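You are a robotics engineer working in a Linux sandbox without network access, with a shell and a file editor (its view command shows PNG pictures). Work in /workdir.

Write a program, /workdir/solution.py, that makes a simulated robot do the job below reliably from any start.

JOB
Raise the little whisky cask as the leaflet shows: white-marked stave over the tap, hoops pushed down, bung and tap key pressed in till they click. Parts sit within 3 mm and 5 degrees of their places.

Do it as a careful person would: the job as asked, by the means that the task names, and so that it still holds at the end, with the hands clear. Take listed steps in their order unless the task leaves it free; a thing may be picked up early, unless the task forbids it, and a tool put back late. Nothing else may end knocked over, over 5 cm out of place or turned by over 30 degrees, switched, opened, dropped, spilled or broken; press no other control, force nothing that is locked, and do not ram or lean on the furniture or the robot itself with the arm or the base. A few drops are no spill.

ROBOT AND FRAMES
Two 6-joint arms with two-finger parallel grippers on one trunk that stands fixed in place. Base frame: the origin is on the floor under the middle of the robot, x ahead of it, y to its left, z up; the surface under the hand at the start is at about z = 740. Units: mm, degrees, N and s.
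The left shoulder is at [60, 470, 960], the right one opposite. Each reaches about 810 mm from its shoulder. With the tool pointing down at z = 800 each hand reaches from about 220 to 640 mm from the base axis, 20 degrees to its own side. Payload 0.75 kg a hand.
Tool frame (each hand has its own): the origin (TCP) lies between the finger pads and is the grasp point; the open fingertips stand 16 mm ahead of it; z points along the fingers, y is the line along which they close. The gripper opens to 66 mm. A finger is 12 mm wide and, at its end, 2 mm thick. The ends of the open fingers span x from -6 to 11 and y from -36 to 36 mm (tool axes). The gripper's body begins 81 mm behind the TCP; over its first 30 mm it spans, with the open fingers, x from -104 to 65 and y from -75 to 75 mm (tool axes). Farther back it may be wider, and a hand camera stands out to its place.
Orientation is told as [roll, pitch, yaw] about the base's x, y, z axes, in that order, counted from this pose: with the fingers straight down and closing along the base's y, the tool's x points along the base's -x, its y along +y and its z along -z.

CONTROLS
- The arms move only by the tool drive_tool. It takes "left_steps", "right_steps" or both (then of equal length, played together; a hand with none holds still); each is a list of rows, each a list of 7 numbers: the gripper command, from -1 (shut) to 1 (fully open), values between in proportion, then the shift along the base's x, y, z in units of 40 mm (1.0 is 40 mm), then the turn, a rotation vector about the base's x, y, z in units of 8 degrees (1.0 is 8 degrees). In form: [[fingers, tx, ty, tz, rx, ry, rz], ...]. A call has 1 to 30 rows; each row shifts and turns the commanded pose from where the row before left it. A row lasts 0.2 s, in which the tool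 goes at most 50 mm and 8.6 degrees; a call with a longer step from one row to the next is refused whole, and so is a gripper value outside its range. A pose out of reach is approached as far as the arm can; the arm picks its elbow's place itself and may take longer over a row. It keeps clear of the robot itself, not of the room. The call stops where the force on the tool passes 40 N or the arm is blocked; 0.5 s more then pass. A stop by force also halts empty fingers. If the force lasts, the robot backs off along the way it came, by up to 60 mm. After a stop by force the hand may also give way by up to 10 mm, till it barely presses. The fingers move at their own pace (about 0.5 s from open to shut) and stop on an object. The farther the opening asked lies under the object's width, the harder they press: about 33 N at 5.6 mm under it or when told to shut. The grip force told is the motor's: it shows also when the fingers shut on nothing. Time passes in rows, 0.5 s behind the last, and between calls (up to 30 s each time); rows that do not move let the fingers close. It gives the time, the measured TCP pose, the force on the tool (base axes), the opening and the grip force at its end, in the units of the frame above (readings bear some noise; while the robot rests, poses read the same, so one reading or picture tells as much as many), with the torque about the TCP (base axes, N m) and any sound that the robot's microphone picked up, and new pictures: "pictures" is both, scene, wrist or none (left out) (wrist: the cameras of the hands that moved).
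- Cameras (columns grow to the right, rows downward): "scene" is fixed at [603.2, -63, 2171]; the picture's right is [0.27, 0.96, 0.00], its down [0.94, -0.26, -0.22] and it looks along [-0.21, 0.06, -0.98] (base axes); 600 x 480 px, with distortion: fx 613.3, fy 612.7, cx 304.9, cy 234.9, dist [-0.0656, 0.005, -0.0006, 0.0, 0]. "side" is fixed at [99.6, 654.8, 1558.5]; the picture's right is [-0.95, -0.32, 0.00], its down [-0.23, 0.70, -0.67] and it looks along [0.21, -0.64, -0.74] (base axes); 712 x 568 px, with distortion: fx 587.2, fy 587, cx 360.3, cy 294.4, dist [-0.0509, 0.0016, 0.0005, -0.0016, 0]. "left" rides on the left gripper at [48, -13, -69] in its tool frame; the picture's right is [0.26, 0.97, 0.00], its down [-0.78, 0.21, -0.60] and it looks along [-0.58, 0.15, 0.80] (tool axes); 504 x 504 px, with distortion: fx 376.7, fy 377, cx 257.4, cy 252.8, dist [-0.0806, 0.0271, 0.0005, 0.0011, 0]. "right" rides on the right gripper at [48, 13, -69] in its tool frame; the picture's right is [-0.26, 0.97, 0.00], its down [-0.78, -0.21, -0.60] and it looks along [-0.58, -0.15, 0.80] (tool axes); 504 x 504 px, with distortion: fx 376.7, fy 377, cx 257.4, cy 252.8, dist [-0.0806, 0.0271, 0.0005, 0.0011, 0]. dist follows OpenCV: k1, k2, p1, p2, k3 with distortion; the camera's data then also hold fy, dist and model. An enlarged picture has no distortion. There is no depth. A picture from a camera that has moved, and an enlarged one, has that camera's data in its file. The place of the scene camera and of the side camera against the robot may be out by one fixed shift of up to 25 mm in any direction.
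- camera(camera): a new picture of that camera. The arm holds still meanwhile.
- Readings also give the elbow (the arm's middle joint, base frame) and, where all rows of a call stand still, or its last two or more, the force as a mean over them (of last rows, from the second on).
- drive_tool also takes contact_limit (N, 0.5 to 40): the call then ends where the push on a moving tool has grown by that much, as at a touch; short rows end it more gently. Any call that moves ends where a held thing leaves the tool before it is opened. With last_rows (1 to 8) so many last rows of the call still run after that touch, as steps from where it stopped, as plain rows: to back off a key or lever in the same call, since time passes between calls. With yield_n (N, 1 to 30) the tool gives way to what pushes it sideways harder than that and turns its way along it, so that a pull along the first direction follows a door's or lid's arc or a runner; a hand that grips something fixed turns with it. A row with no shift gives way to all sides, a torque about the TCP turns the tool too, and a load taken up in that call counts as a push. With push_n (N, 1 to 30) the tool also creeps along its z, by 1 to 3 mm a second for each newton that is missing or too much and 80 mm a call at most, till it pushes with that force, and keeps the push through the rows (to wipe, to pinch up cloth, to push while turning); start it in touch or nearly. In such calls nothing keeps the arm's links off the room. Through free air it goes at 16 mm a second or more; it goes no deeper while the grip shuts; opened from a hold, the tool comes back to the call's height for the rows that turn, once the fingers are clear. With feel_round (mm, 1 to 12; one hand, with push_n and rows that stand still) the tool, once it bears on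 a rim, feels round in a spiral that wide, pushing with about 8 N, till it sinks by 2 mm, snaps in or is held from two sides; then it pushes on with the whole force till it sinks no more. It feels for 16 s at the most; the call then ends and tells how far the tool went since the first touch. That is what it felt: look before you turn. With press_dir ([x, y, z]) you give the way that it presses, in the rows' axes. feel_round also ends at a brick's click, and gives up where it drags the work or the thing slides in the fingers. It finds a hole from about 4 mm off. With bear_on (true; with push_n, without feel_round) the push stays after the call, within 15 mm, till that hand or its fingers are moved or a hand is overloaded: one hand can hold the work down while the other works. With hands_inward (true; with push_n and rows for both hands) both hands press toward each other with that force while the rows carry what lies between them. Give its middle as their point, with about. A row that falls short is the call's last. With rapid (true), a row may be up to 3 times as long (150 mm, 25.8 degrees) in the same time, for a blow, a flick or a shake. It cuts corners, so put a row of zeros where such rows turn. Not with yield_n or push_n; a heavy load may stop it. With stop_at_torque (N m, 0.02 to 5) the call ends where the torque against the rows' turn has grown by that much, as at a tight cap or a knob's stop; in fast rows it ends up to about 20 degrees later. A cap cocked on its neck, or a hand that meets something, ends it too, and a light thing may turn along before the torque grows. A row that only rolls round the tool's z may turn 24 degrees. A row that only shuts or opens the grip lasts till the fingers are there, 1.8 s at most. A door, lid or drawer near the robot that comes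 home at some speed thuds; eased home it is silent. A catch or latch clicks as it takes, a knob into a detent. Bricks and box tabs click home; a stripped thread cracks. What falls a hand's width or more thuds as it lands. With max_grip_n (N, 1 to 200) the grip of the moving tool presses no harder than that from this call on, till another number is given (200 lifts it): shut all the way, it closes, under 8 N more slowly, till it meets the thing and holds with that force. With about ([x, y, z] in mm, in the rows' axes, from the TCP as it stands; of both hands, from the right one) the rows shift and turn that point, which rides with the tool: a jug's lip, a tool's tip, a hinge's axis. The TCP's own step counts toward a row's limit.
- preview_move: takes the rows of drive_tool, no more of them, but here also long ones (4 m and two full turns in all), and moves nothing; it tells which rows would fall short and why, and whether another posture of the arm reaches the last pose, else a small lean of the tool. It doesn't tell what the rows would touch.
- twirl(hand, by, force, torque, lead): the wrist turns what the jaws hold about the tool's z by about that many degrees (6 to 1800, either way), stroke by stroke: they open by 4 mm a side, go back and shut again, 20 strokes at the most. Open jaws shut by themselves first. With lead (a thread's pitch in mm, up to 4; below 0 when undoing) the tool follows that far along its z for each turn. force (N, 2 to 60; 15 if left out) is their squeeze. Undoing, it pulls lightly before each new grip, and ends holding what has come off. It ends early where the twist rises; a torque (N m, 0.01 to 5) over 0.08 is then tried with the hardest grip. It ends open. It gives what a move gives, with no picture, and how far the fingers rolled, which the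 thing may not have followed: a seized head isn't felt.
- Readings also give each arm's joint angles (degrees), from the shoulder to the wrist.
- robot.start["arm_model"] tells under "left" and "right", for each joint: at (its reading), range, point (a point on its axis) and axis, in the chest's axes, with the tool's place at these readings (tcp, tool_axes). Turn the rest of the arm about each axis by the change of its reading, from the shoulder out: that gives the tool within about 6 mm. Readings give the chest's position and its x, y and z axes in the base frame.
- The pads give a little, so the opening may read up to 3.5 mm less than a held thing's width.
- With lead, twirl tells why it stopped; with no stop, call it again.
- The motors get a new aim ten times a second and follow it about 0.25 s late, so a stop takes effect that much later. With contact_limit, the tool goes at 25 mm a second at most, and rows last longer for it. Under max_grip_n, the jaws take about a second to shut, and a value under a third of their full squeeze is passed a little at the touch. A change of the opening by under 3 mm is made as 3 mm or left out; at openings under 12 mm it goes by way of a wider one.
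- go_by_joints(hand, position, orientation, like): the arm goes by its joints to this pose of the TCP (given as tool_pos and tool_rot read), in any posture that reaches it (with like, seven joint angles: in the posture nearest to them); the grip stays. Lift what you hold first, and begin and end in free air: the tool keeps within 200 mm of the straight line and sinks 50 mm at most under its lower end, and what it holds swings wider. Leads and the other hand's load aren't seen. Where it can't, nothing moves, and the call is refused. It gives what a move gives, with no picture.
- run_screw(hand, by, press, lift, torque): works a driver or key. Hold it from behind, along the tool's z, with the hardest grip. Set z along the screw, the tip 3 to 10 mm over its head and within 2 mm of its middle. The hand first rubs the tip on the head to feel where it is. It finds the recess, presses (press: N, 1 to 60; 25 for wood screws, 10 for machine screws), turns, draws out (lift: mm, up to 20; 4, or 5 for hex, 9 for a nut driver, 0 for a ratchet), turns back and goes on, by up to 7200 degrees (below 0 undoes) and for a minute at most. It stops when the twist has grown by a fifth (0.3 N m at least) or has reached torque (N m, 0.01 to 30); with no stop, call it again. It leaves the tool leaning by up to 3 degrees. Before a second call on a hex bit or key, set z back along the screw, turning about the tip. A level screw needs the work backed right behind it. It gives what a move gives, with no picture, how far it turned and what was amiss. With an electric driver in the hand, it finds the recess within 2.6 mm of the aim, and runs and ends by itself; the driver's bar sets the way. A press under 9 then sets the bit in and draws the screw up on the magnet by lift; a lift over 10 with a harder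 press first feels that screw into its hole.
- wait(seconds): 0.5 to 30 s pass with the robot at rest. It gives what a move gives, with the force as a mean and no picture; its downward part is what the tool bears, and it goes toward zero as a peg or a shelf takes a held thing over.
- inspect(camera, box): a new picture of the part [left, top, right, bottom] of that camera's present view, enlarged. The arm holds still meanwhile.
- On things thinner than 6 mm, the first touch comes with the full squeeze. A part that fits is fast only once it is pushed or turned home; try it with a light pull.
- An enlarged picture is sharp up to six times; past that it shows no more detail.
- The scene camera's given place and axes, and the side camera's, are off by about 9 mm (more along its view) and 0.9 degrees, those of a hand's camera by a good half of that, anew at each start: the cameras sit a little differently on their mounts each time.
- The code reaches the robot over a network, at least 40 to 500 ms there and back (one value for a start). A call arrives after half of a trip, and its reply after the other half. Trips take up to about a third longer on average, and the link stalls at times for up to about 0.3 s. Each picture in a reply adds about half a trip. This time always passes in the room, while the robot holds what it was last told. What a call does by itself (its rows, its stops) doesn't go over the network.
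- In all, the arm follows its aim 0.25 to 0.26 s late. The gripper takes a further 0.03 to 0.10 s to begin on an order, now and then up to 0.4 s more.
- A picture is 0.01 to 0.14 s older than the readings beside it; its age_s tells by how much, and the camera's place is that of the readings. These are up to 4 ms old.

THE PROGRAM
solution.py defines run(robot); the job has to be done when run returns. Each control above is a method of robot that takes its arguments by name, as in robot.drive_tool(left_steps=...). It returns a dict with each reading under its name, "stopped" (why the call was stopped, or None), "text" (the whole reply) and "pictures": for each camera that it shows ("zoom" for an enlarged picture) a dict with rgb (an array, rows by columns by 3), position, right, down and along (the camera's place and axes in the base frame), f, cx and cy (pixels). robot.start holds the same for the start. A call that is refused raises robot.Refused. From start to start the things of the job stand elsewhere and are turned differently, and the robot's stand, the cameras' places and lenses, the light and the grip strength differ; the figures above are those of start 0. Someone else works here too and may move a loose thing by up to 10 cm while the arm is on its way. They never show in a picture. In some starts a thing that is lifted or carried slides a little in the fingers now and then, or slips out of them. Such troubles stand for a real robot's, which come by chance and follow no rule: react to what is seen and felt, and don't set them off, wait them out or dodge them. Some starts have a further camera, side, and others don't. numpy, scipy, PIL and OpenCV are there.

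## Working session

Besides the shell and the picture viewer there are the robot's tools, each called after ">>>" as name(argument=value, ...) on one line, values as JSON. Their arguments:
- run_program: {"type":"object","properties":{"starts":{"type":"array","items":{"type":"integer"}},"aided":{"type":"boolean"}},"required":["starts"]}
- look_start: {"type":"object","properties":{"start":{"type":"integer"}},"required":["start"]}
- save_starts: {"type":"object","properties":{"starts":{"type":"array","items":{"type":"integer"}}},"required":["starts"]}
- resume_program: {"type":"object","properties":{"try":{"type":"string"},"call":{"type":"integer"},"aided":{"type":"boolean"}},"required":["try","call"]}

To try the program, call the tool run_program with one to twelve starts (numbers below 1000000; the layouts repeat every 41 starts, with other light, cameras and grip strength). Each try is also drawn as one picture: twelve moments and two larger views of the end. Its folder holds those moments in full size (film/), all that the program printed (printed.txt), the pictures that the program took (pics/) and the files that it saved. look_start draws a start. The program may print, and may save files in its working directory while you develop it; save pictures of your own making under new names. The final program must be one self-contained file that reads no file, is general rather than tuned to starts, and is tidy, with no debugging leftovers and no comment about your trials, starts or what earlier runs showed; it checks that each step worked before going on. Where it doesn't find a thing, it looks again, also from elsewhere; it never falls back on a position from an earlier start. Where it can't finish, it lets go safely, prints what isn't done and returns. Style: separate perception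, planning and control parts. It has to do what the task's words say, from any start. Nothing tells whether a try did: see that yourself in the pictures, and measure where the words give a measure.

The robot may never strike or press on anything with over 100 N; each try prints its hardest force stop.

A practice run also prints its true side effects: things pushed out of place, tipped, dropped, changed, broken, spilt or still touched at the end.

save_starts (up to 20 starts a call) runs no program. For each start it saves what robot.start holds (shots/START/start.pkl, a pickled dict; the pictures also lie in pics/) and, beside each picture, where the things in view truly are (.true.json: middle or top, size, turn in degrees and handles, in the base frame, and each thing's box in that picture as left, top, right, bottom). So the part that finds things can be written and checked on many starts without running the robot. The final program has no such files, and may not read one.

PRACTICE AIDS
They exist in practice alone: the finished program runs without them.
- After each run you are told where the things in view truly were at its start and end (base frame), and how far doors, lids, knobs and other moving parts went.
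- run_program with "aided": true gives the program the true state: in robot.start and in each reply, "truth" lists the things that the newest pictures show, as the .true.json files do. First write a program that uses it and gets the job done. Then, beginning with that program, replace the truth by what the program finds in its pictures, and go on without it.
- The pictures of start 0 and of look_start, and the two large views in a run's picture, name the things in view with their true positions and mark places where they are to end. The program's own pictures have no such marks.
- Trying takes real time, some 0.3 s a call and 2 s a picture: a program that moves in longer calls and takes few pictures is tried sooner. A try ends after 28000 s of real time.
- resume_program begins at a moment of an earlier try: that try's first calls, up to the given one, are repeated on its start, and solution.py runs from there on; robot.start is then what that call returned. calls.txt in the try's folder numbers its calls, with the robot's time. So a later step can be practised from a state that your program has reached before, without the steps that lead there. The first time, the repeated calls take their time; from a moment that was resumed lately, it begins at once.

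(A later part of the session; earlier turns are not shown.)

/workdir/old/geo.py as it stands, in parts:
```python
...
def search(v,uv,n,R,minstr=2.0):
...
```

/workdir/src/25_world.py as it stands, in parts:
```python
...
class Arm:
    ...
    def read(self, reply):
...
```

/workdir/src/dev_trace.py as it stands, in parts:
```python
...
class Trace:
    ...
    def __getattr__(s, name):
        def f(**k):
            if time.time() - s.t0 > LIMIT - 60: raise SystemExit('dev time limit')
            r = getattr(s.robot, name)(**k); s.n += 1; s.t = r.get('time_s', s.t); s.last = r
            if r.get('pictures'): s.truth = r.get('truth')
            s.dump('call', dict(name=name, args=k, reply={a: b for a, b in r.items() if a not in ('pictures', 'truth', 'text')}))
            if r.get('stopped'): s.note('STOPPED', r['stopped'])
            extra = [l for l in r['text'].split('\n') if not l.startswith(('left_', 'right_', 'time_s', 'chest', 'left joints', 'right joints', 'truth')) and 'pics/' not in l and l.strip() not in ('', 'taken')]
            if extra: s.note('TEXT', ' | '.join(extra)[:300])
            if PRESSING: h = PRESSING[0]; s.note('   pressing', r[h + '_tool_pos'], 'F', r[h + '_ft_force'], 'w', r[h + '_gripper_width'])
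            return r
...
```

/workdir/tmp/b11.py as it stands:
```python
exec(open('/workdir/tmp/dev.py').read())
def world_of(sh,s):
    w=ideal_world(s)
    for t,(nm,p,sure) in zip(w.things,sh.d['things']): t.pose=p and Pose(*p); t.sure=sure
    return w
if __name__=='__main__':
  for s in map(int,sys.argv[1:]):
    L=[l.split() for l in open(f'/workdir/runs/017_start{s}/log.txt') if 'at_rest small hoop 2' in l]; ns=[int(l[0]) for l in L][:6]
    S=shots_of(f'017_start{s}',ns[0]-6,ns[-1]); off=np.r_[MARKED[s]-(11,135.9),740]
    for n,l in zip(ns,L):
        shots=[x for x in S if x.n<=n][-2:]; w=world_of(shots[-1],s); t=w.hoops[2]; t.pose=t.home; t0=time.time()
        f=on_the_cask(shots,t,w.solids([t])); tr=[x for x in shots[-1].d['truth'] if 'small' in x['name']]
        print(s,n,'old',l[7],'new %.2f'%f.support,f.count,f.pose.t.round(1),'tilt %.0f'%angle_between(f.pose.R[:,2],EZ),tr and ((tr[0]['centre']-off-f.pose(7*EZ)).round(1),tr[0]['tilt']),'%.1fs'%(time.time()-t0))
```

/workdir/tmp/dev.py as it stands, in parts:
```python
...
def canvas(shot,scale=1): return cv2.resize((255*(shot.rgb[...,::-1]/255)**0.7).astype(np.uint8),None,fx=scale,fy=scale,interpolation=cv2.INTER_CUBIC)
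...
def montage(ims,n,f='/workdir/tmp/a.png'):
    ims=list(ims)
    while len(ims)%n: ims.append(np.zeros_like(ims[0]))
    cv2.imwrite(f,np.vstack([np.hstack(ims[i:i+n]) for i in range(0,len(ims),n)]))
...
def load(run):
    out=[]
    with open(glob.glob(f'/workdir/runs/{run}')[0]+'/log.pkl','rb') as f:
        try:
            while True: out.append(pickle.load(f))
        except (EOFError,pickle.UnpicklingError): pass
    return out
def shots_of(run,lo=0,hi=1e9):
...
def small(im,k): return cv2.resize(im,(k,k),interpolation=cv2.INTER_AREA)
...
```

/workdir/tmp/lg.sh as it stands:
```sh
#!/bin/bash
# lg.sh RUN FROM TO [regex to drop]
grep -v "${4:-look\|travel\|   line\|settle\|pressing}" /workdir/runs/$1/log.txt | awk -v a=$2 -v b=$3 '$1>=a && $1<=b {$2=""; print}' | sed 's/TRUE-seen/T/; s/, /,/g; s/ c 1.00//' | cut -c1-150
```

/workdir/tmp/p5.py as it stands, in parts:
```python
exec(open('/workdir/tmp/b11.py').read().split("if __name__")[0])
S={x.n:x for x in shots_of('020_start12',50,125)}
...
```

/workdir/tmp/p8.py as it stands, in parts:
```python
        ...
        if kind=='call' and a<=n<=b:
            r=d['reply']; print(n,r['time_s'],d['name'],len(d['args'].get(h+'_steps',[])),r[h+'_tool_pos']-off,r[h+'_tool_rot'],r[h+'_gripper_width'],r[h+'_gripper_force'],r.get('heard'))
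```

View /workdir/runs/021_start15/film.png

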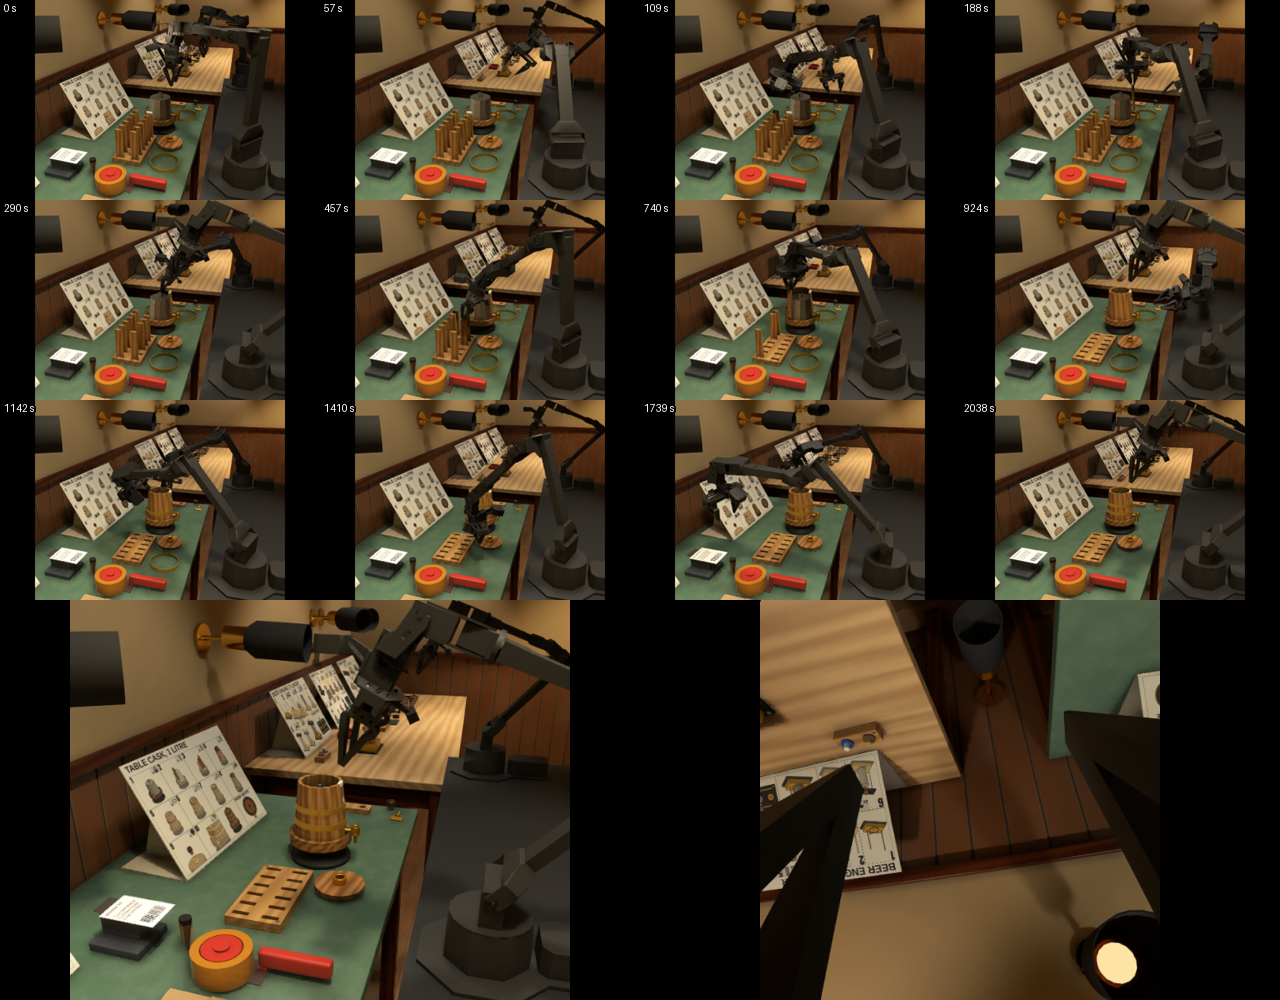

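```bash
cd /workdir && cat > tmp/p9.py <<'E'
import glob,re,collections,numpy as np,sys
D=collections.defaultdict(list)
for f in sorted(glob.glob('runs/02[0-9]_*/log.txt')):
    t=None
    for l in open(f):
        if 'TAKE' in l: t=re.sub(r'\d.*','',l.split(None,4)[4].split(' grip')[0]); first=True; w=None; sl=l.split('slant')[1].split()[0]
        if ' shut ' in l and t and w is None: w=l.split()[-1]
        if 'in_fingers' in l and first:
            first=False; v=eval(l[l.index('['):l.index(']')+1]); D[t].append((f[5:-8],v,l.split()[5],w,sl))
for t,v in D.items():
    a=np.array([x[1] for x in v]); print(t,len(v),'mean',a.mean(0).round(1),'sd',a.std(0).round(1))
    for x in v:
        if max(np.abs(x[1][:3]))>(5 if t=='stave' else 3.5) or max(np.abs(x[1][3:]))>3.5: print('    ',x)
E
python3 tmp/p9.py; n=$(grep -m1 "MISHAP" runs/021_start17/log.txt | awk '{print $1}'); tmp/lg.sh 021_start17 $((n-16)) $((n+22)) 'look\|STOPPED\|TEXT\|at_rest stave'; cat src/50_paths.py | sed -n '1,60p'
```

```text
stave 312 mean [-0.  -0.   0.3  0.1  0.1  0.1] sd [1.  0.5 0.7 0.2 0.6 0.3]
     ('020_start10', [0.6, -1.5, 7.0, -0.5, 0.4, 0.0], '0.86', '7.5', '60')
     ('021_start13', [-10.2, -0.7, 0.6, -0.0, 3.3, 0.3], '0.71', '7.6', '25')
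large hoop 25 mean [ 0.   0.2 -0.5 -0.1 -0.7 -0.1] sd [0.4 2.1 2.  0.4 1.4 1.1]
     ('020_start32', [0.1, -3.6, 0.9, -0.2, 0.3, 1.7], '0.86', '1.4', '11')
     ('021_start13', [-0.4, -3.9, 1.2, 0.3, 0.8, 2.2], '0.85', '1.3', '40')
     ('021_start17', [1.3, 2.5, -8.3, -1.2, -6.2, -1.7], '0.40', '0.0', '11')
medium hoop 23 mean [-0.2  0.3 -0.1  0.  -0.2 -0.1] sd [0.4 2.2 2.  0.2 1.  1.2]
     ('020_start10', [-0.8, -4.2, 1.7, -0.2, 1.1, 2.6], '0.87', '1.2', '50')
     ('020_start7', [0.8, 3.7, -7.6, 0.1, -2.7, -2.2], '0.83', '1.1', '21')
     ('021_start13', [-0.5, 4.4, 1.8, 0.2, 0.5, -2.7], '0.87', '1.5', '50')
     ('021_start18', [-1.0, -4.0, 2.4, 0.1, 1.3, 2.3], '0.90', '1.5', '30')
     ('021_start9', [-0.1, 3.6, 1.0, 0.1, 0.5, -1.8], '0.74', '1.1', '11')
small hoop 25 mean [ 0.  -0.1 -0.9  0.3 -0.8  0.1] sd [0.3 1.4 1.2 1.1 1.  0.7]
     ('020_start7', [0.4, -2.1, -4.3, -0.5, -2.2, 1.3], '0.65', '0.8', '21')
     ('020_start7', [1.0, 1.2, -4.4, 3.8, -4.1, -0.5], '0.75', '1.1', '28')
lid 20 mean [-0.2 -0.  -0.1  0.1  0.6 -0. ] sd [1.5 0.2 0.2 0.2 2.8 0.1]
     ('020_start0', [-6.5, 0.1, -0.1, 0.0, 12.7, 0.0], '0.28', '30.6', '10')
bung 21 mean [ 0.2 -0.  -0.2 -0.  -0.1  0. ] sd [0.8 0.1 0.5 0.1 0.5 0.1]
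tap key 29 mean [ 0.   0.1 -0.2 -0.4 -0.1  0. ] sd [0.2 0.5 0.5 0.9 0.2 0.1]
410  travel left err [-1.2,-1.6,-0.0] q [17,0,120,-15,93,18]
412  travel right err [-1.1,0.9,-0.3] q [25,-15,110,0,88,-31]
414  travel right err [0.6,-1.3,-0.8] q [31,11,109,-7,32,95]
416  travel right err [0.5,-0.9,-1.0] q [48,14,97,13,29,131]
418  travel left err [0.3,0.1,0.3] q [26,40,56,-39,84,-134]
420  travel left err [-0.3,0.1,-0.6] q [-51,-5,103,-28,77,-38]
422  travel right err [0.3,-0.0,0.6] q [37,18,108,12,30,132]
424  travel right err [-0.2,1.2,-0.4] q [47,-23,117,3,88,50]
425  MISHAP the large hoop was not found
426  travel left err [0.2,-0.6,-1.4] q [-33,8,117,-51,48,71]
428  travel right err [0.2,-0.6,0.6] q [42,23,93,42,50,-97]
429  at_rest large hoop 2 sup 0.54 n 164 home[-0.1,0.1,92.8,0.0,-0.5,0.0] T [6.2,-0.2,-16.5] tilt 28
429  PUSH_DOWN edge left az 0 slant 15 r 61.8 z 203.1 depth 13.7
430  shut 0.0
431  travel left err [-0.6,-0.2,-0.2] q [-45,39,49,-11,83,134]
432  line left err [0.3,0.6,0.1] F [6.1,-6.1,1.0] w 0.0
433  settle err [-0.5,0.1,-0.1,0.0,-0.0,-0.1]
433  PRESS [-0.0,-0.0,-26.0] at [61.3,0.2,205.4] r 61.3 16.0
434  pressing [410.3,47.5,948.9] F [0.2,-0.1,2.6] w 0.0
435  pressing [410.5,47.9,941.4] F [0.1,0.2,1.1] w 0.0
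436  pressing [409.9,48.6,940.5] F [-1.5,3.2,-2.0] w 0.0
436  pressed to [59.1,4.6,188.0] r 59.3 click False
437  line left err [-1.0,-0.2,1.2] F [-5.5,4.9,-1.1] w 0.0
438  travel left err [-0.2,-0.7,1.2] q [0,-40,110,0,85,0]
439  travel right err [-1.3,0.4,-0.3] q [45,16,82,31,55,-154]
441  travel left err [-0.6,0.0,-0.6] q [-36,-6,115,-51,50,-15]
443  at_rest large hoop 2 sup 0.46 n 189 BAD home[0.3,0.7,70.7,-10.0,12.6,-0.0] T [4.2,-2.0,5.8] tilt 28
444  travel left err [-1.8,-0.8,1.5] q [-25,8,105,-63,63,-109]
446  travel right err [0.7,-0.8,0.8] q [54,15,78,15,64,0]
447  at_rest large hoop 2 sup 0.54 n 78 home[-0.7,-0.4,7.5,-1.5,-7.6,-0.2] T [7.6,0.2,68.9] tilt 28
447  PUSH_DOWN edge left az 0 slant 15 r 60.5 z 125.3 depth 16.1

# ======================================================================================
# Planning: clearance and free paths
# ======================================================================================

class Room:
    """Tells how much room an arm, with this opening and load, has in given postures."""
    PLENTY = 40.0

    def __init__(self, arm, solids, width, load=(), other=None):
        self.arm, self.width, self.load = arm, width, load
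        self.solids, self.base = list(solids) + KEEP_OUT, arm.stand(arm.chain.shoulder) - 100 * EZ
        self.lows = np.array([solid.low for solid in self.solids])
        self.highs = np.array([solid.high for solid in self.solids])
        self.other = None
        if other is not None:
            centres, radii = other.balls(other.q, other.width)
            coarse = (radii > 0) | (np.arange(len(radii)) % 9 == 0)
            self.other = centres[coarse], np.maximum(radii[coarse], 8) + (40 if other.held else 10)

    def at(self, q, plenty=PLENTY, tips_on_table=False):
        centres, radii = self.arm.balls(np.atleast_2d(q), self.width, self.load)
        count = len(centres)
        off_base = (np.linalg.norm(centres - self.base, axis=-1) - radii)[:, :-2 * BALLS_PER_LIMB].min(1) - ARM_BASE_RADIUS
        centres, radii = centres.reshape(-1, 3), np.tile(radii, count)
        low, high = (centres - (radii + plenty)[:, None]).T, (centres + (radii + plenty)[:, None]).T
        room = np.minimum(plenty, centres[:, 2] - radii + (np.where(radii > 0, -4, 3) if tips_on_table else 0))
        for index in np.flatnonzero(((self.lows < high.max(1)) & (self.highs > low.min(1))).all(1)):
            solid = self.solids[index]
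            near = np.flatnonzero((low[2] < solid.high[2]) & (low[1] < solid.high[1]) & (high[1] > solid.low[1])
                                  & (low[0] < solid.high[0]) & (high[0] > solid.low[0]))
            room[near] = np.minimum(room[near], solid.gap(centres[near]) - radii[near])
        if self.other is not None:
            some = np.flatnonzero((radii > 0) | (np.arange(len(radii)) % 5 == 0))
            room[some] = np.minimum(room[some], (cdist(centres[some], self.other[0]) - self.other[1]).min(1) - radii[some])
        return np.minimum(room.reshape(count, -1).min(1), off_base)


JOINT_LEVERS = np.array([8.0, 8.0, 6.0, 4.0, 4.0, 2.0])


def travel(a, b):
    """About how far (mm) the hand goes between two postures."""
    return np.linalg.norm((a - b) * JOINT_LEVERS, axis=-1)


def between(a, b, spacing):
    return a + (b - a) * np.linspace(0, 1, int(travel(a, b) / spacing) + 2)[:, None]


def stepping_stones(arm, ends, dice, count=700):
    """Postures to pass through: near a path's ends, round the cask, and anywhere between."""
    share = np.clip(dice.uniform(-0.6, 1.6, (count, 1)), 0, 1)
    mixed = ends[0] + share * (ends[1] - ends[0])
    tools = Pose(about_z(dice.uniform(-180, 180, count) * (dice.random(count) < 0.5)), np.zeros(3)) @ arm.tool_at(mixed)
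    shifts = (dice.normal(0, 1, (count, 3)) + 0.7 * EZ) * dice.choice([25, 50, 100], (count, 1))
    drawn_in = np.clip(mixed + dice.normal(0, 15, (count, 6)) + (0, -30, 25, 0, 0, 0), JOINT_LOW + 4, JOINT_HIGH - 4)
    stones = np.vstack([arm.joints_for(tools.shifted(shifts), 3), drawn_in[:count // 5]])
    stones = stones[np.isfinite(stones[:, 0])]
    return stones[np.argsort(travel(stones[:, None], ends).sum(1) * dice.uniform(1, 1.4, len(stones)))]
```

```bash
cd /workdir && n=$(grep -m1 "TAKE.*large" runs/021_start17/log.txt | awk '{print $1}'); tmp/lg.sh 021_start17 $n $((n+28)) 'STOPPED\|TEXT\|at_rest stave' | cut -c1-120; cat > tmp/p1.py <<E
exec(open('/workdir/tmp/b11.py').read().split("if __name__")[0])
ims=[]
for x in shots_of('021_start17',$n,$n+32)[:8]:
    im=canvas(x); cv2.putText(im,str(x.n),(10,30),0,1,(255,255,255),2); ims.append(small(im,380))
montage(ims,4)
E
timeout 300 python3 tmp/p1.py
```

```text
322  CHECKPOINT before fitting the large hoop
322  TAKE right large hoop grip 15 slant 21 [-84.3,-188.9,0.1] yaw 64 tilt 0
324  travel right err [-0.4,-2.6,-1.4] q [48,31,97,26,56,-122]
325  look right False miss 0.0 doubt 0.6
325  at_rest large hoop 1 sup 0.90 n 59 c 0.85 [-84.1,-188.8,0.1] yaw 64 tilt 0 T [0.1,0.7,-0.1] tilt 0
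327  line right err [-0.3,-0.2,-0.3] F [-2.5,-2.2,2.1] w 14.2
327  settle err [-0.3,-0.2,-0.3,-0.3,-0.0,-0.1]
328  line right err [-0.2,0.1,-0.5] F [-0.8,0.0,1.5] w 14.2
328  settle err [-0.2,0.1,-0.5,-0.1,-0.1,-0.0]
329  shut 0.9
330  line right err [-1.1,-1.0,-1.2] F [0.1,0.3,-5.4] w 0.9
331  travel left err [0.3,-0.7,0.1] q [0,-40,110,0,85,-1]
332  travel right err [0.7,0.8,-1.3] q [54,42,43,3,76,-23]
333  look right True miss 0.5 doubt 0.5
334  travel left err [-0.4,0.2,0.9] q [-21,24,81,-54,89,122]
335  look left True miss 0.2 doubt 0.3
335  in_fingers 2 sup 0.69 n 186 [0.0,-0.2,-0.4,-0.2,-0.6,-0.0] T [0.3,0.3,-1.1] tilt 1
336  line right err [0.7,0.1,-1.5] F [7.1,9.1,0.9] w 0.9
336  settle err [0.7,0.1,-1.5,0.1,-0.3,0.2]
337  line right err [-0.1,-0.2,-0.9] F [1.1,0.6,-3.0] w 0.9
337  settle err [-0.1,-0.2,-0.9,0.1,0.0,0.1]
338  line right err [0.6,0.4,2.1] F [1.5,0.6,2.3] w 0.9
338  lowered True [0.6,0.5,0.9,-0.0,-0.0,-0.0]
340  line right err [-0.0,1.0,-0.1] F [0.5,0.1,-3.0] w 13.9
342  travel left err [0.6,0.8,0.4] q [-30,21,74,-35,86,107]
343  look left True miss 0.4 doubt 0.3
344  travel right err [0.1,0.8,0.3] q [61,17,72,0,69,-15]
345  look right True miss 0.1 doubt 0.5
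345  at_rest large hoop 2 sup 0.41 n 264 BAD home[-0.3,0.6,88.1,-0.7,10.7,0.1] T [4.8,-0.5,-11.7] tilt 28
346  travel right err [0.7,0.2,-0.2] q [47,25,61,21,75,-117]
347  look right True miss 0.2 doubt 0.5
348  travel left err [-0.4,-0.1,-0.9] q [-47,-1,96,-17,63,6]
349  look left True miss 0.2 doubt 0.2
349  at_rest large hoop 2 sup 0.40 n 244 BAD home[0.6,0.3,83.5,-1.7,8.2,0.0] T [4.3,-0.2,-7.1] tilt 28
350  travel right err [-0.4,-1.2,-0.0] q [46,29,88,10,78,-106]
```

View /workdir/tmp/a.png

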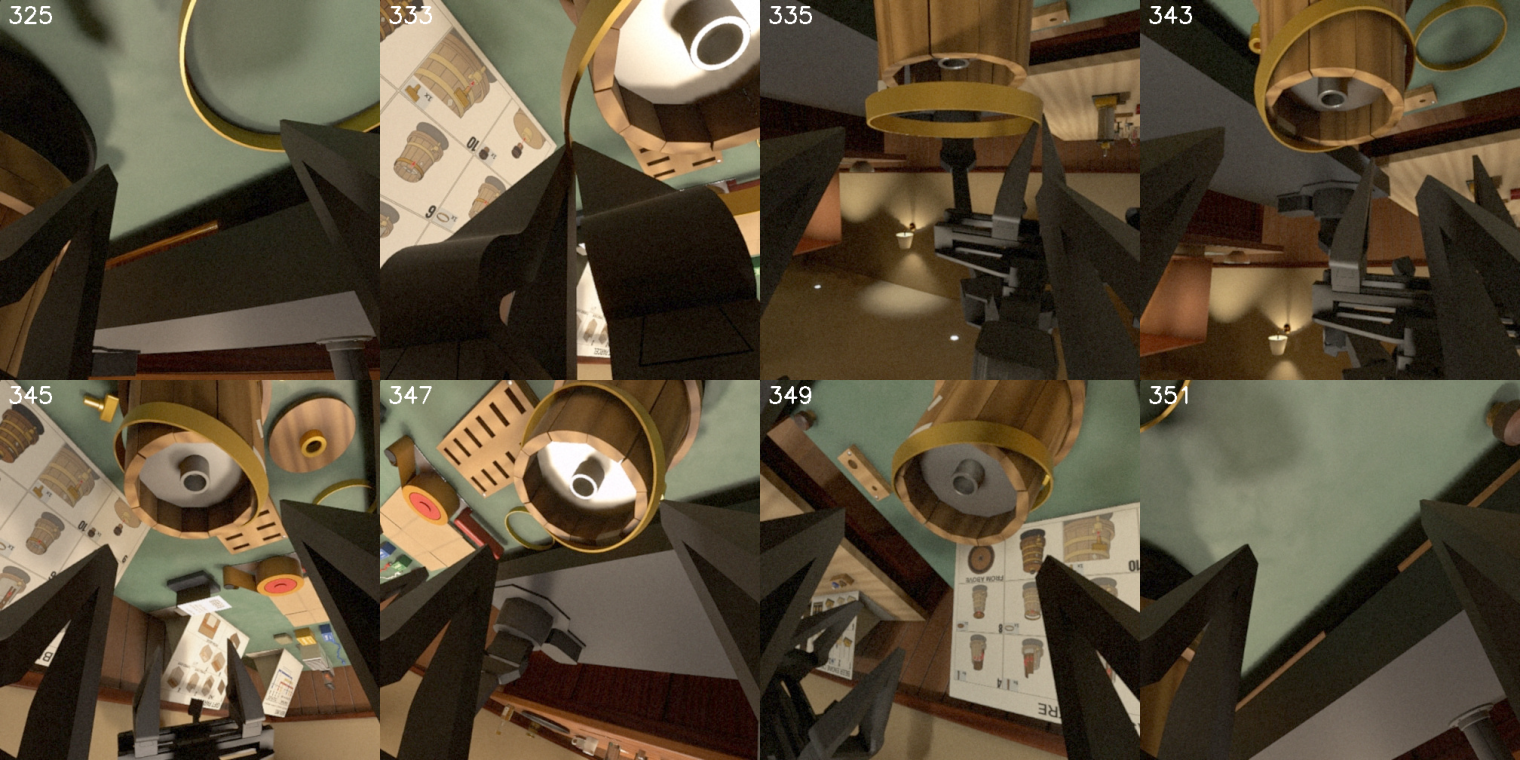

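```bash
cd /workdir && tmp/lg.sh 021_start13 932 975 'look\|settle' | cut -c1-110 | grep -v "travel.*err \[-\?[012]\.[0-9],-\?[012]\.[0-9],-\?[012]\.[0-9]\]"; cat > tmp/p1.py <<E
exec(open('/workdir/tmp/b11.py').read().split("if __name__")[0])
ims=[]
for x in shots_of('021_start13',931,950)[:4]:
    im=canvas(x); cv2.putText(im,str(x.n),(10,30),0,1,(255,255,255),2); ims.append(small(im,380))
montage(ims,4)
for kind,n,d in load('021_start13'):
    if kind=='call' and 935<=n<=944:
        r=d['reply'];h='left'; print(n,r['time_s'],d['name'],len(d['args'].get(h+'_steps',[])),r[h+'_tool_pos'],r[h+'_ft_force'],r[h+'_moment'],r.get('heard'))
E
timeout 300 python3 tmp/p1.py; echo; grep -H "travel" runs/02[01]*/log.txt | python3 -c "
import sys
for l in sys.stdin:
    v=eval(l[l.index('['):l.index(']')+1])
    if max(map(abs,v))>5: print(l[5:].strip().replace('/log.txt',''))"
```

```text
932  at_rest tap key 2 sup 0.78 n 170 c 0.95 [-127.9,-174.0,12.7] yaw -120 tilt 103
932  TAKE left tap key grip 13 slant 38 [-127.9,-174.0,12.7] yaw -120 tilt 103
936  travel left err [1.4,-5.2,15.8] q [-70,41,80,47,36,-71]
937  at_rest tap key 1 sup 0.69 n 61 c 0.89 [-128.1,-174.2,12.7] yaw -121 tilt 103
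939  line left err [-0.3,1.3,-1.4] F [-1.3,4.6,2.2] w 52.0
941  line left err [0.1,0.3,-0.1] F [-2.5,5.1,3.5] w 51.9
942  shut 0.0
942  MISHAP the tap key is not in the fingers
944  line left err [-1.2,0.0,0.0] F [2.2,-6.1,-3.4] w 51.8
949  at_rest tap key 2 sup 0.06 n 171 c 0.05 BAD [-127.3,-171.4,12.6] yaw -110 tilt 103
953  at_rest tap key 2 sup 0.01 n 167 c 0.00 BAD [-126.8,-172.3,12.7] yaw -121 tilt 103
958  at_rest tap key 2 sup 0.47 n 109 BAD home[-0.6,0.4,2.0,-1.2,-0.7,1.8]
963  at_rest tap key 2 sup 0.38 n 132 BAD home[-0.2,0.0,17.0,0.5,2.0,10.6]
963  SEARCH ['tap key']
968  FOUND tap key [-143.0,-230.0,12.5] yaw -130 tilt 103
968  TAKE left tap key grip 13 slant 38 [-143.0,-230.0,12.5] yaw -130 tilt 103
970  at_rest tap key 1 sup 0.78 n 77 c 0.87 [-142.5,-230.6,12.6] yaw -130 tilt 103
972  line left err [-0.6,1.1,-2.1] F [-2.2,4.9,2.4] w 51.8
974  line left err [-1.8,-0.2,0.2] F [-2.9,5.8,2.7] w 51.8
935 1698.6 drive_tool 30 [373.2, -76.5, 897.2] [0.5, -2.9, 0.9] [0.07, 0.02, 0.08] None
936 1700.2 drive_tool 5 [338.9, -58.7, 832.6] [0.1, -1.9, 1.0] [0.07, 0.0, 0.05] None

020_start0: 695 1253.8    travel left err [-0.1, 1.1, -5.1] q [-59, 37, 47, 1, 87, -2]
020_start1:  78  162.8    travel left err [0.9, -1.3, -8.3] q [-65, 56, 26, 28, 99, 91]
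020_start1: 168  342.1    travel right err [-5.1, 0.6, 1.4] q [23, 58, 56, 75, 90, 138]
020_start10:  19   53.0    travel left err [-0.7, -0.5, -7.0] q [-60, 49, 35, 35, 94, -156]
020_start10: 757 1588.3    travel left err [0.8, 0.9, -5.4] q [-49, 44, 44, 5, 81, -112]
020_start4: 781 1381.8    travel right err [0.0, 1.7, 5.4] q [49, 8, 109, 70, 27, -97]
020_start5: 389  694.4    travel left err [0.6, -0.3, 5.3] q [-19, 28, 52, -24, 109, 132]
020_start5: 547 1024.2    travel left err [-0.7, -1.0, 5.7] q [-58, 14, 76, 19, 93, -82]
020_start7: 338  773.0    travel left err [-0.7, 0.8, -5.5] q [-45, 47, 38, 0, 74, 19]
020_start9:  13   31.2    travel right err [0.5, -0.1, -5.6] q [83, 37, 46, -36, 86, 138]
020_start9: 219  408.5    travel left err [0.1, -0.9, 6.6] q [-68, 49, 38, 33, 75, -74]
020_start9: 607 1077.4    travel right err [-0.9, 1.1, 9.0] q [78, 36, 58, -42, 91, 40]
021_start13: 772 1384.3    travel left err [-0.0, 2.3, 5.3] q [-20, 36, 46, -36, 100, 20]
021_start13: 936 1700.2    travel left err [1.4, -5.2, 15.8] q [-70, 41, 80, 47, 36, -71]
021_start15: 535 1133.4    travel left err [-1.3, 1.1, -5.3] q [-20, 46, 56, -55, 84, -137]
021_start15: 743 1626.0    travel left err [2.8, 0.5, 5.6] q [-19, 21, 64, -23, 58, -151]
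021_start15: 879 1976.8    travel left err [1.0, 0.2, 8.6] q [-43, 37, 45, 10, 60, 111]
021_start16: 317  576.8    travel left err [-1.1, -0.3, -5.6] q [-10, 35, 68, -2, 87, -12]
021_start18:  34  100.0    travel left err [0.2, 1.5, -5.5] q [-59, 58, 39, 16, 59, -130]
021_start22: 403  780.2    travel left err [0.6, -1.4, -8.8] q [-29, 34, 57, -49, 83, -147]
021_start22: 407  791.1    travel left err [1.2, -2.4, -8.4] q [-30, 22, 77, -49, 76, -3]
021_start22: 425  828.7    travel left err [0.6, -1.1, -7.6] q [-24, 40, 55, -57, 92, 116]
021_start22: 439  853.8    travel left err [0.6, -1.4, -5.2] q [-44, 29, 83, -13, 58, -126]
021_start6: 434  850.9    travel right err [1.6, -1.5, 6.9] q [46, 35, 42, 15, 88, -70]
021_start6: 703 1331.9    travel left err [-0.8, -1.2, -5.2] q [-58, 31, 59, 18, 78, -59]
021_start9: 259  501.7    travel right err [-2.0, -1.5, -10.9] q [50, 18, 97, 4, 50, -14]Traceback (most recent call last):
  File "/workdir/tmp/p1.py", line 8, in <module>
    r=d['reply'];h='left'; print(n,r['time_s'],d['name'],len(d['args'].get(h+'_steps',[])),r[h+'_tool_pos'],r[h+'_ft_force'],r[h+'_moment'],r.get('heard'))
                                   ~^^^^^^^^^^
KeyError: 'time_s'
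```

View /workdir/tmp/a.png

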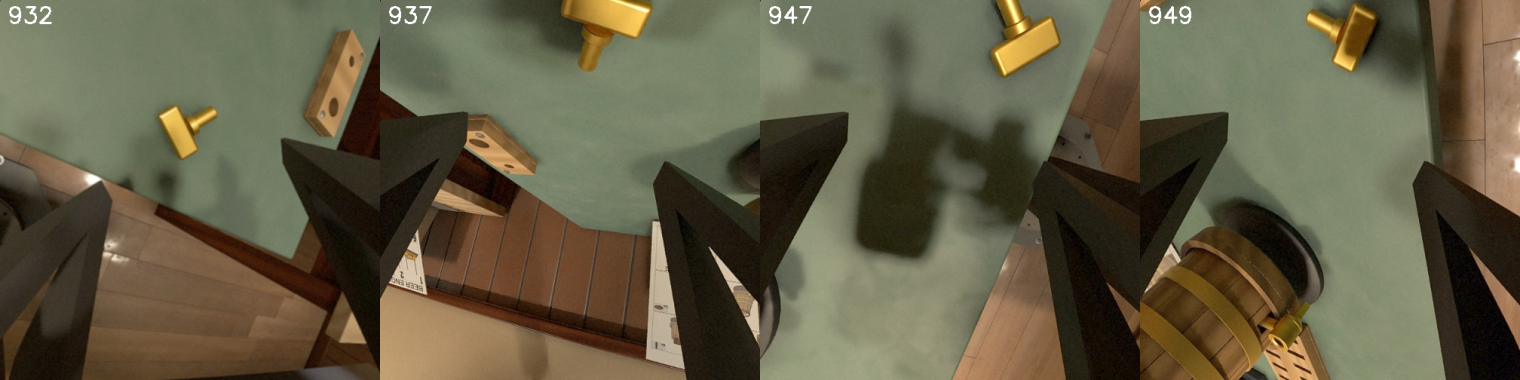

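```bash
cd /workdir && cat > tmp/p10.py <<'E'
import glob,re,collections,numpy as np,sys
D=collections.defaultdict(list)
for f in sorted(glob.glob(f'runs/{sys.argv[1]}_*/log.txt')):
    for l in open(f):
        m=re.search(r'at_rest ([a-z ]+?)(\d+>\w+)? (\d) sup ([\d.]+) n (\d+) c ([-\d.]+)( BAD)? (home)?',l)
        if m:
            tr=re.search(r'TRUE-seen (\[.*?\])',l); e=np.linalg.norm(eval(tr[1])) if tr else 0
            D[m[1],m[3],m[8] or 'table','false' if e>4 else 'true'].append((float(m[4]),int(m[5]),f[5:-8].replace('_start','/'),l.split()[0]))
for k in sorted(D):
    v=sorted(D[k]); s=[x[0] for x in v]; print(*k,len(v),np.percentile(s,[2,10,50,90]).round(2),v[-2:] if k[3]=='false' else [x[:3] for x in v[:3]])
E
python3 tmp/p10.py '02[01]' | sed "s/'//g; s/, /,/g"
```

```text
bung 1 home true 21 [0.79 0.79 0.85 0.96] [(0.79,76,020/4),(0.79,77,020/10),(0.79,77,021/6)]
bung 1 table true 21 [0.61 0.7  0.91 0.96] [(0.57,81,021/13),(0.66,80,021/14),(0.7,82,020/7)]
bung 2 home true 41 [0.74 0.79 0.87 0.92] [(0.73,146,020/1),(0.74,147,020/7),(0.78,147,021/20)]
bung 2 table true 1 [0.89 0.89 0.89 0.89] [(0.89,160,020/5)]
large hoop 1 home false 1 [0.43 0.43 0.43 0.43] [(0.43,67,021/17,546)]
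large hoop 1 table true 26 [0.83 0.85 0.9  0.96] [(0.81,69,020/8),(0.85,59,020/32),(0.85,72,021/14)]
large hoop 2 home false 17 [0.34 0.4  0.43 0.54] [(0.54,164,021/17,429),(0.61,137,021/17,544)]
large hoop 2 home true 138 [0.78 0.82 0.9  0.95] [(0.67,60,020/4),(0.75,126,020/7),(0.77,145,021/13)]
large hoop 2 table false 6 [0.09 0.11 0.22 0.3 ] [(0.29,369,021/22,397),(0.3,357,021/22,402)]
lid 1 table false 2 [0.08 0.09 0.14 0.18] [(0.08,102,020/5,651),(0.19,99,021/16,813)]
lid 1 table true 21 [0.75 0.79 0.87 0.93] [(0.72,105,021/22),(0.79,91,020/0),(0.79,103,020/5)]
lid 2 home false 4 [0.27 0.28 0.31 0.32] [(0.31,267,020/5,668),(0.33,265,020/5,664)]
lid 2 home true 20 [0.79 0.79 0.84 0.87] [(0.79,263,020/5),(0.79,265,020/11),(0.79,266,020/10)]
lid 2 table false 4 [0.15 0.16 0.21 0.24] [(0.23,242,021/16,822),(0.25,259,020/5,656)]
lid 2 table true 1 [0.87 0.87 0.87 0.87] [(0.87,260,020/10)]
medium hoop 1 table true 23 [0.81 0.83 0.9  0.95] [(0.81,80,021/18),(0.82,77,020/12),(0.83,69,020/8)]
medium hoop 2 home true 115 [0.8  0.85 0.91 0.94] [(0.79,134,020/7),(0.79,139,021/9),(0.8,138,021/16)]
small hoop 1 home true 5 [0.73 0.79 0.91 0.96] [(0.71,99,020/7),(0.91,55,020/8),(0.91,80,021/20)]
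small hoop 1 table true 21 [0.84 0.86 0.9  0.94] [(0.84,109,020/10),(0.84,111,021/12),(0.86,110,020/8)]
small hoop 2 home true 118 [0.36 0.8  0.87 0.94] [(0.33,287,021/15),(0.34,265,021/15),(0.36,132,021/15)]
small hoop 2 table true 2 [0.09 0.09 0.11 0.13] [(0.09,369,021/15),(0.13,374,021/15)]
stave 1 home false 9 [0.39 0.44 0.62 0.84] [(0.84,19,021/22,372),(0.84,25,021/19,346)]
stave 1 home true 616 [0.51 0.63 0.9  1.  ] [(0.44,18,020/11),(0.49,41,020/12),(0.5,16,021/18)]
stave 1 table true 288 [0.68 0.79 0.93 0.98] [(0.65,52,020/32),(0.66,41,020/1),(0.66,41,020/4)]
stave 2 home true 329 [0.55 0.77 0.92 1.  ] [(0.47,70,021/17),(0.5,36,020/1),(0.52,44,021/22)]
tap key 1 home true 28 [0.74 0.76 0.85 0.91] [(0.73,55,021/9),(0.75,57,021/18),(0.75,57,021/22)]
tap key 1 table true 30 [0.7  0.73 0.79 0.92] [(0.69,61,021/13),(0.7,88,020/5),(0.73,73,020/3)]
tap key 2 home true 50 [0.47 0.67 0.76 0.82] [(0.38,132,021/13),(0.47,109,021/13),(0.65,110,020/0)]
tap key 2 table true 11 [0.02 0.06 0.78 0.82] [(0.01,167,021/13),(0.06,171,021/13),(0.71,168,021/9)]
```

```bash
cd /workdir && sed -n '/^def driving_push/,$p' src/57_views.py; sed -n '/    def call/,/    def sag/p' src/60_servo.py; cat > tmp/p11.py <<'E'
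import glob,re,collections,numpy as np,sys
R=[];W=[]
for f in sorted(glob.glob(f'runs/{sys.argv[1]}_*/log.txt')):
    if '021_start17' in f: continue
    last=None;push=None;tk=False
    for l in open(f):
        if 'TAKE' in l: tk='hoop' in l
        if ' shut ' in l and tk: W.append(float(l.split()[-1])); tk=False
        m=re.search(r'at_rest (\w+) hoop 2 sup.*home(\[.*?\])',l)
        if m:
            v=np.array(eval(m[2]))
            if push and last is not None: R.append((m[1][0],f[5:-8],last,push,v))
            last=v;push=None
        m=re.search(r'PUSH_DOWN (\w+) \w+ az (\S+).*z (\S+) depth (\S+)',l)
        if m: push=[float(m[2]),float(m[3]),float(m[4]),None]
        m=re.search(r'pressed to (\[.*?\])',l)
        if m and push: push[3]=eval(m[1])[2]
print('widths',sorted(W)[:8])
H=dict(l=109.7,m=149.7,s=189.5)
def side(v,az): a=np.radians(az); return v[2]+60*np.radians(v[3]*np.sin(a)-v[4]*np.cos(a))
for k,f,a,p,b in R:
    if b[2]<-0.45: print(k,f,'before z %.1f near %.1f far %.1f'%(a[2],side(a,p[0]),side(a,p[0]+180)),'aim %.1f tip %.1f'%(p[1]-p[2]-H[k],p[3]-H[k]),'after z %.1f near %.1f far %.1f'%(b[2],side(b,p[0]),side(b,p[0]+180)))
E
python3 tmp/p11.py '02[01]'
```

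```text
def driving_push(world, hoop, futile):
    """The next push on a hoop's rim.  The hoop rocks: its middle sinks by a third of the push's depth, and its far side rises."""
    above, pushes = hoop.pose.t[2] - hoop.home.t[2], []
    for outward in map(heading, range(0, 360, 30)):
        across = unit(outward @ hoop.pose.R * (1, 1, 0))
        rim = hoop.pose(across * hoop.shape.top_radius + hoop.shape.HEIGHT * EZ)
        rise = hoop.pose.R[2] @ across * hoop.shape.radius
        hold = CASK_TOP - hoop.pose.t[2] + rise
        depth = min(1.3 * above + 0.75 * rise, 1.6 * (rise + 8), max(3 * hold - 8, 5))
        cost = -0.8 * rise + sum(3 * max(outward @ push.outward, 0) ** 4 for push in futile)
        if rim[2] < GUIDED_BELOW:
            pushes.append(Push(BY_EDGE, cost, cask_radius(rim[2]) * outward + rim[2] * EZ, outward, depth))
        elif rim[2] - CASK_TOP > max(4, depth - 6):
            pushes.append(Push(BY_END, cost, rim - outward, outward, rim[2] - CASK_TOP))
        else:
            pushes.append(Push(BY_EDGE, cost, rim - 0.8 * outward, outward, depth))
    return handiest_push(world, [push for push in pushes if push.depth > 1.5], [hoop])
    def call(self, control, **arguments):
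        try:
            self.reply = getattr(self.robot, control)(**arguments)
        except self.robot.Refused as refusal:
            raise Mishap(f"{control} was refused: {refusal}") from refusal
        for arm in self.world.arms if "left_tool_pos" in self.reply else ():
            arm.read(self.reply)
        self.clicked |= any(word in str(self.reply.get("heard")) for word in ("click", "snap"))
        trouble = self.reply.get("stopped") or next((name for name in self.reply if "out of reach" in name), None)
        if trouble:
            self.aim, self.aim_known = self.arm.q, False
            raise Mishap(trouble)

    def sag(self, q):
widths [0.6, 0.7, 0.7, 0.7, 0.7, 0.7, 0.7, 0.7]
m 020_start1 before z 2.1 near 5.4 far -1.2 aim 0.2 tip -0.1 after z -1.3 near -3.2 far 0.6
s 020_start10 before z 2.0 near 1.6 far 2.4 aim -0.1 tip 0.4 after z -0.6 near -0.8 far -0.4
m 020_start4 before z 5.3 near -1.2 far 11.8 aim -0.2 tip -1.5 after z -0.5 near 0.1 far -1.1
s 020_start4 before z 0.6 near 3.9 far -2.7 aim 0.6 tip 0.1 after z -1.1 near -0.2 far -2.0
s 020_start5 before z 1.0 near 4.4 far -2.4 aim 0.5 tip 0.0 after z -0.7 near -0.7 far -0.7
s 020_start7 before z 4.4 near 6.9 far 1.9 aim -0.1 tip -2.7 after z -1.1 near 1.0 far -3.2
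m 021_start12 before z 1.4 near 1.5 far 1.3 aim 0.4 tip 0.1 after z -0.5 near -0.1 far -0.9
s 021_start14 before z 10.5 near 7.7 far 13.3 aim -1.1 tip -2.8 after z -0.5 near 1.3 far -2.3
m 021_start15 before z 1.8 near 2.7 far 0.9 aim 0.2 tip 2.1 after z -0.8 near -0.5 far -1.1
s 021_start16 before z 1.3 near 4.1 far -1.5 aim 0.4 tip 0.0 after z -0.8 near -1.5 far -0.1
s 021_start20 before z 0.2 near -3.6 far 4.0 aim 0.8 tip 2.0 after z -1.6 near -3.1 far -0.1
```

```bash
cd /workdir && ls && wc -l src/*.py
```

```text
__pycache__
build.sh
old
pics
runs
shots
solution.py
src
start0
tmp
   210 src/10_geometry.py
   293 src/20_shapes.py
   175 src/25_world.py
   311 src/30_pictures.py
   109 src/35_calibration.py
   214 src/40_things.py
    97 src/50_paths.py
   245 src/55_routes.py
   111 src/57_views.py
   150 src/60_servo.py
   227 src/65_hands.py
   122 src/67_lookout.py
   178 src/70_job.py
   123 src/dev_trace.py
  2565 total
```

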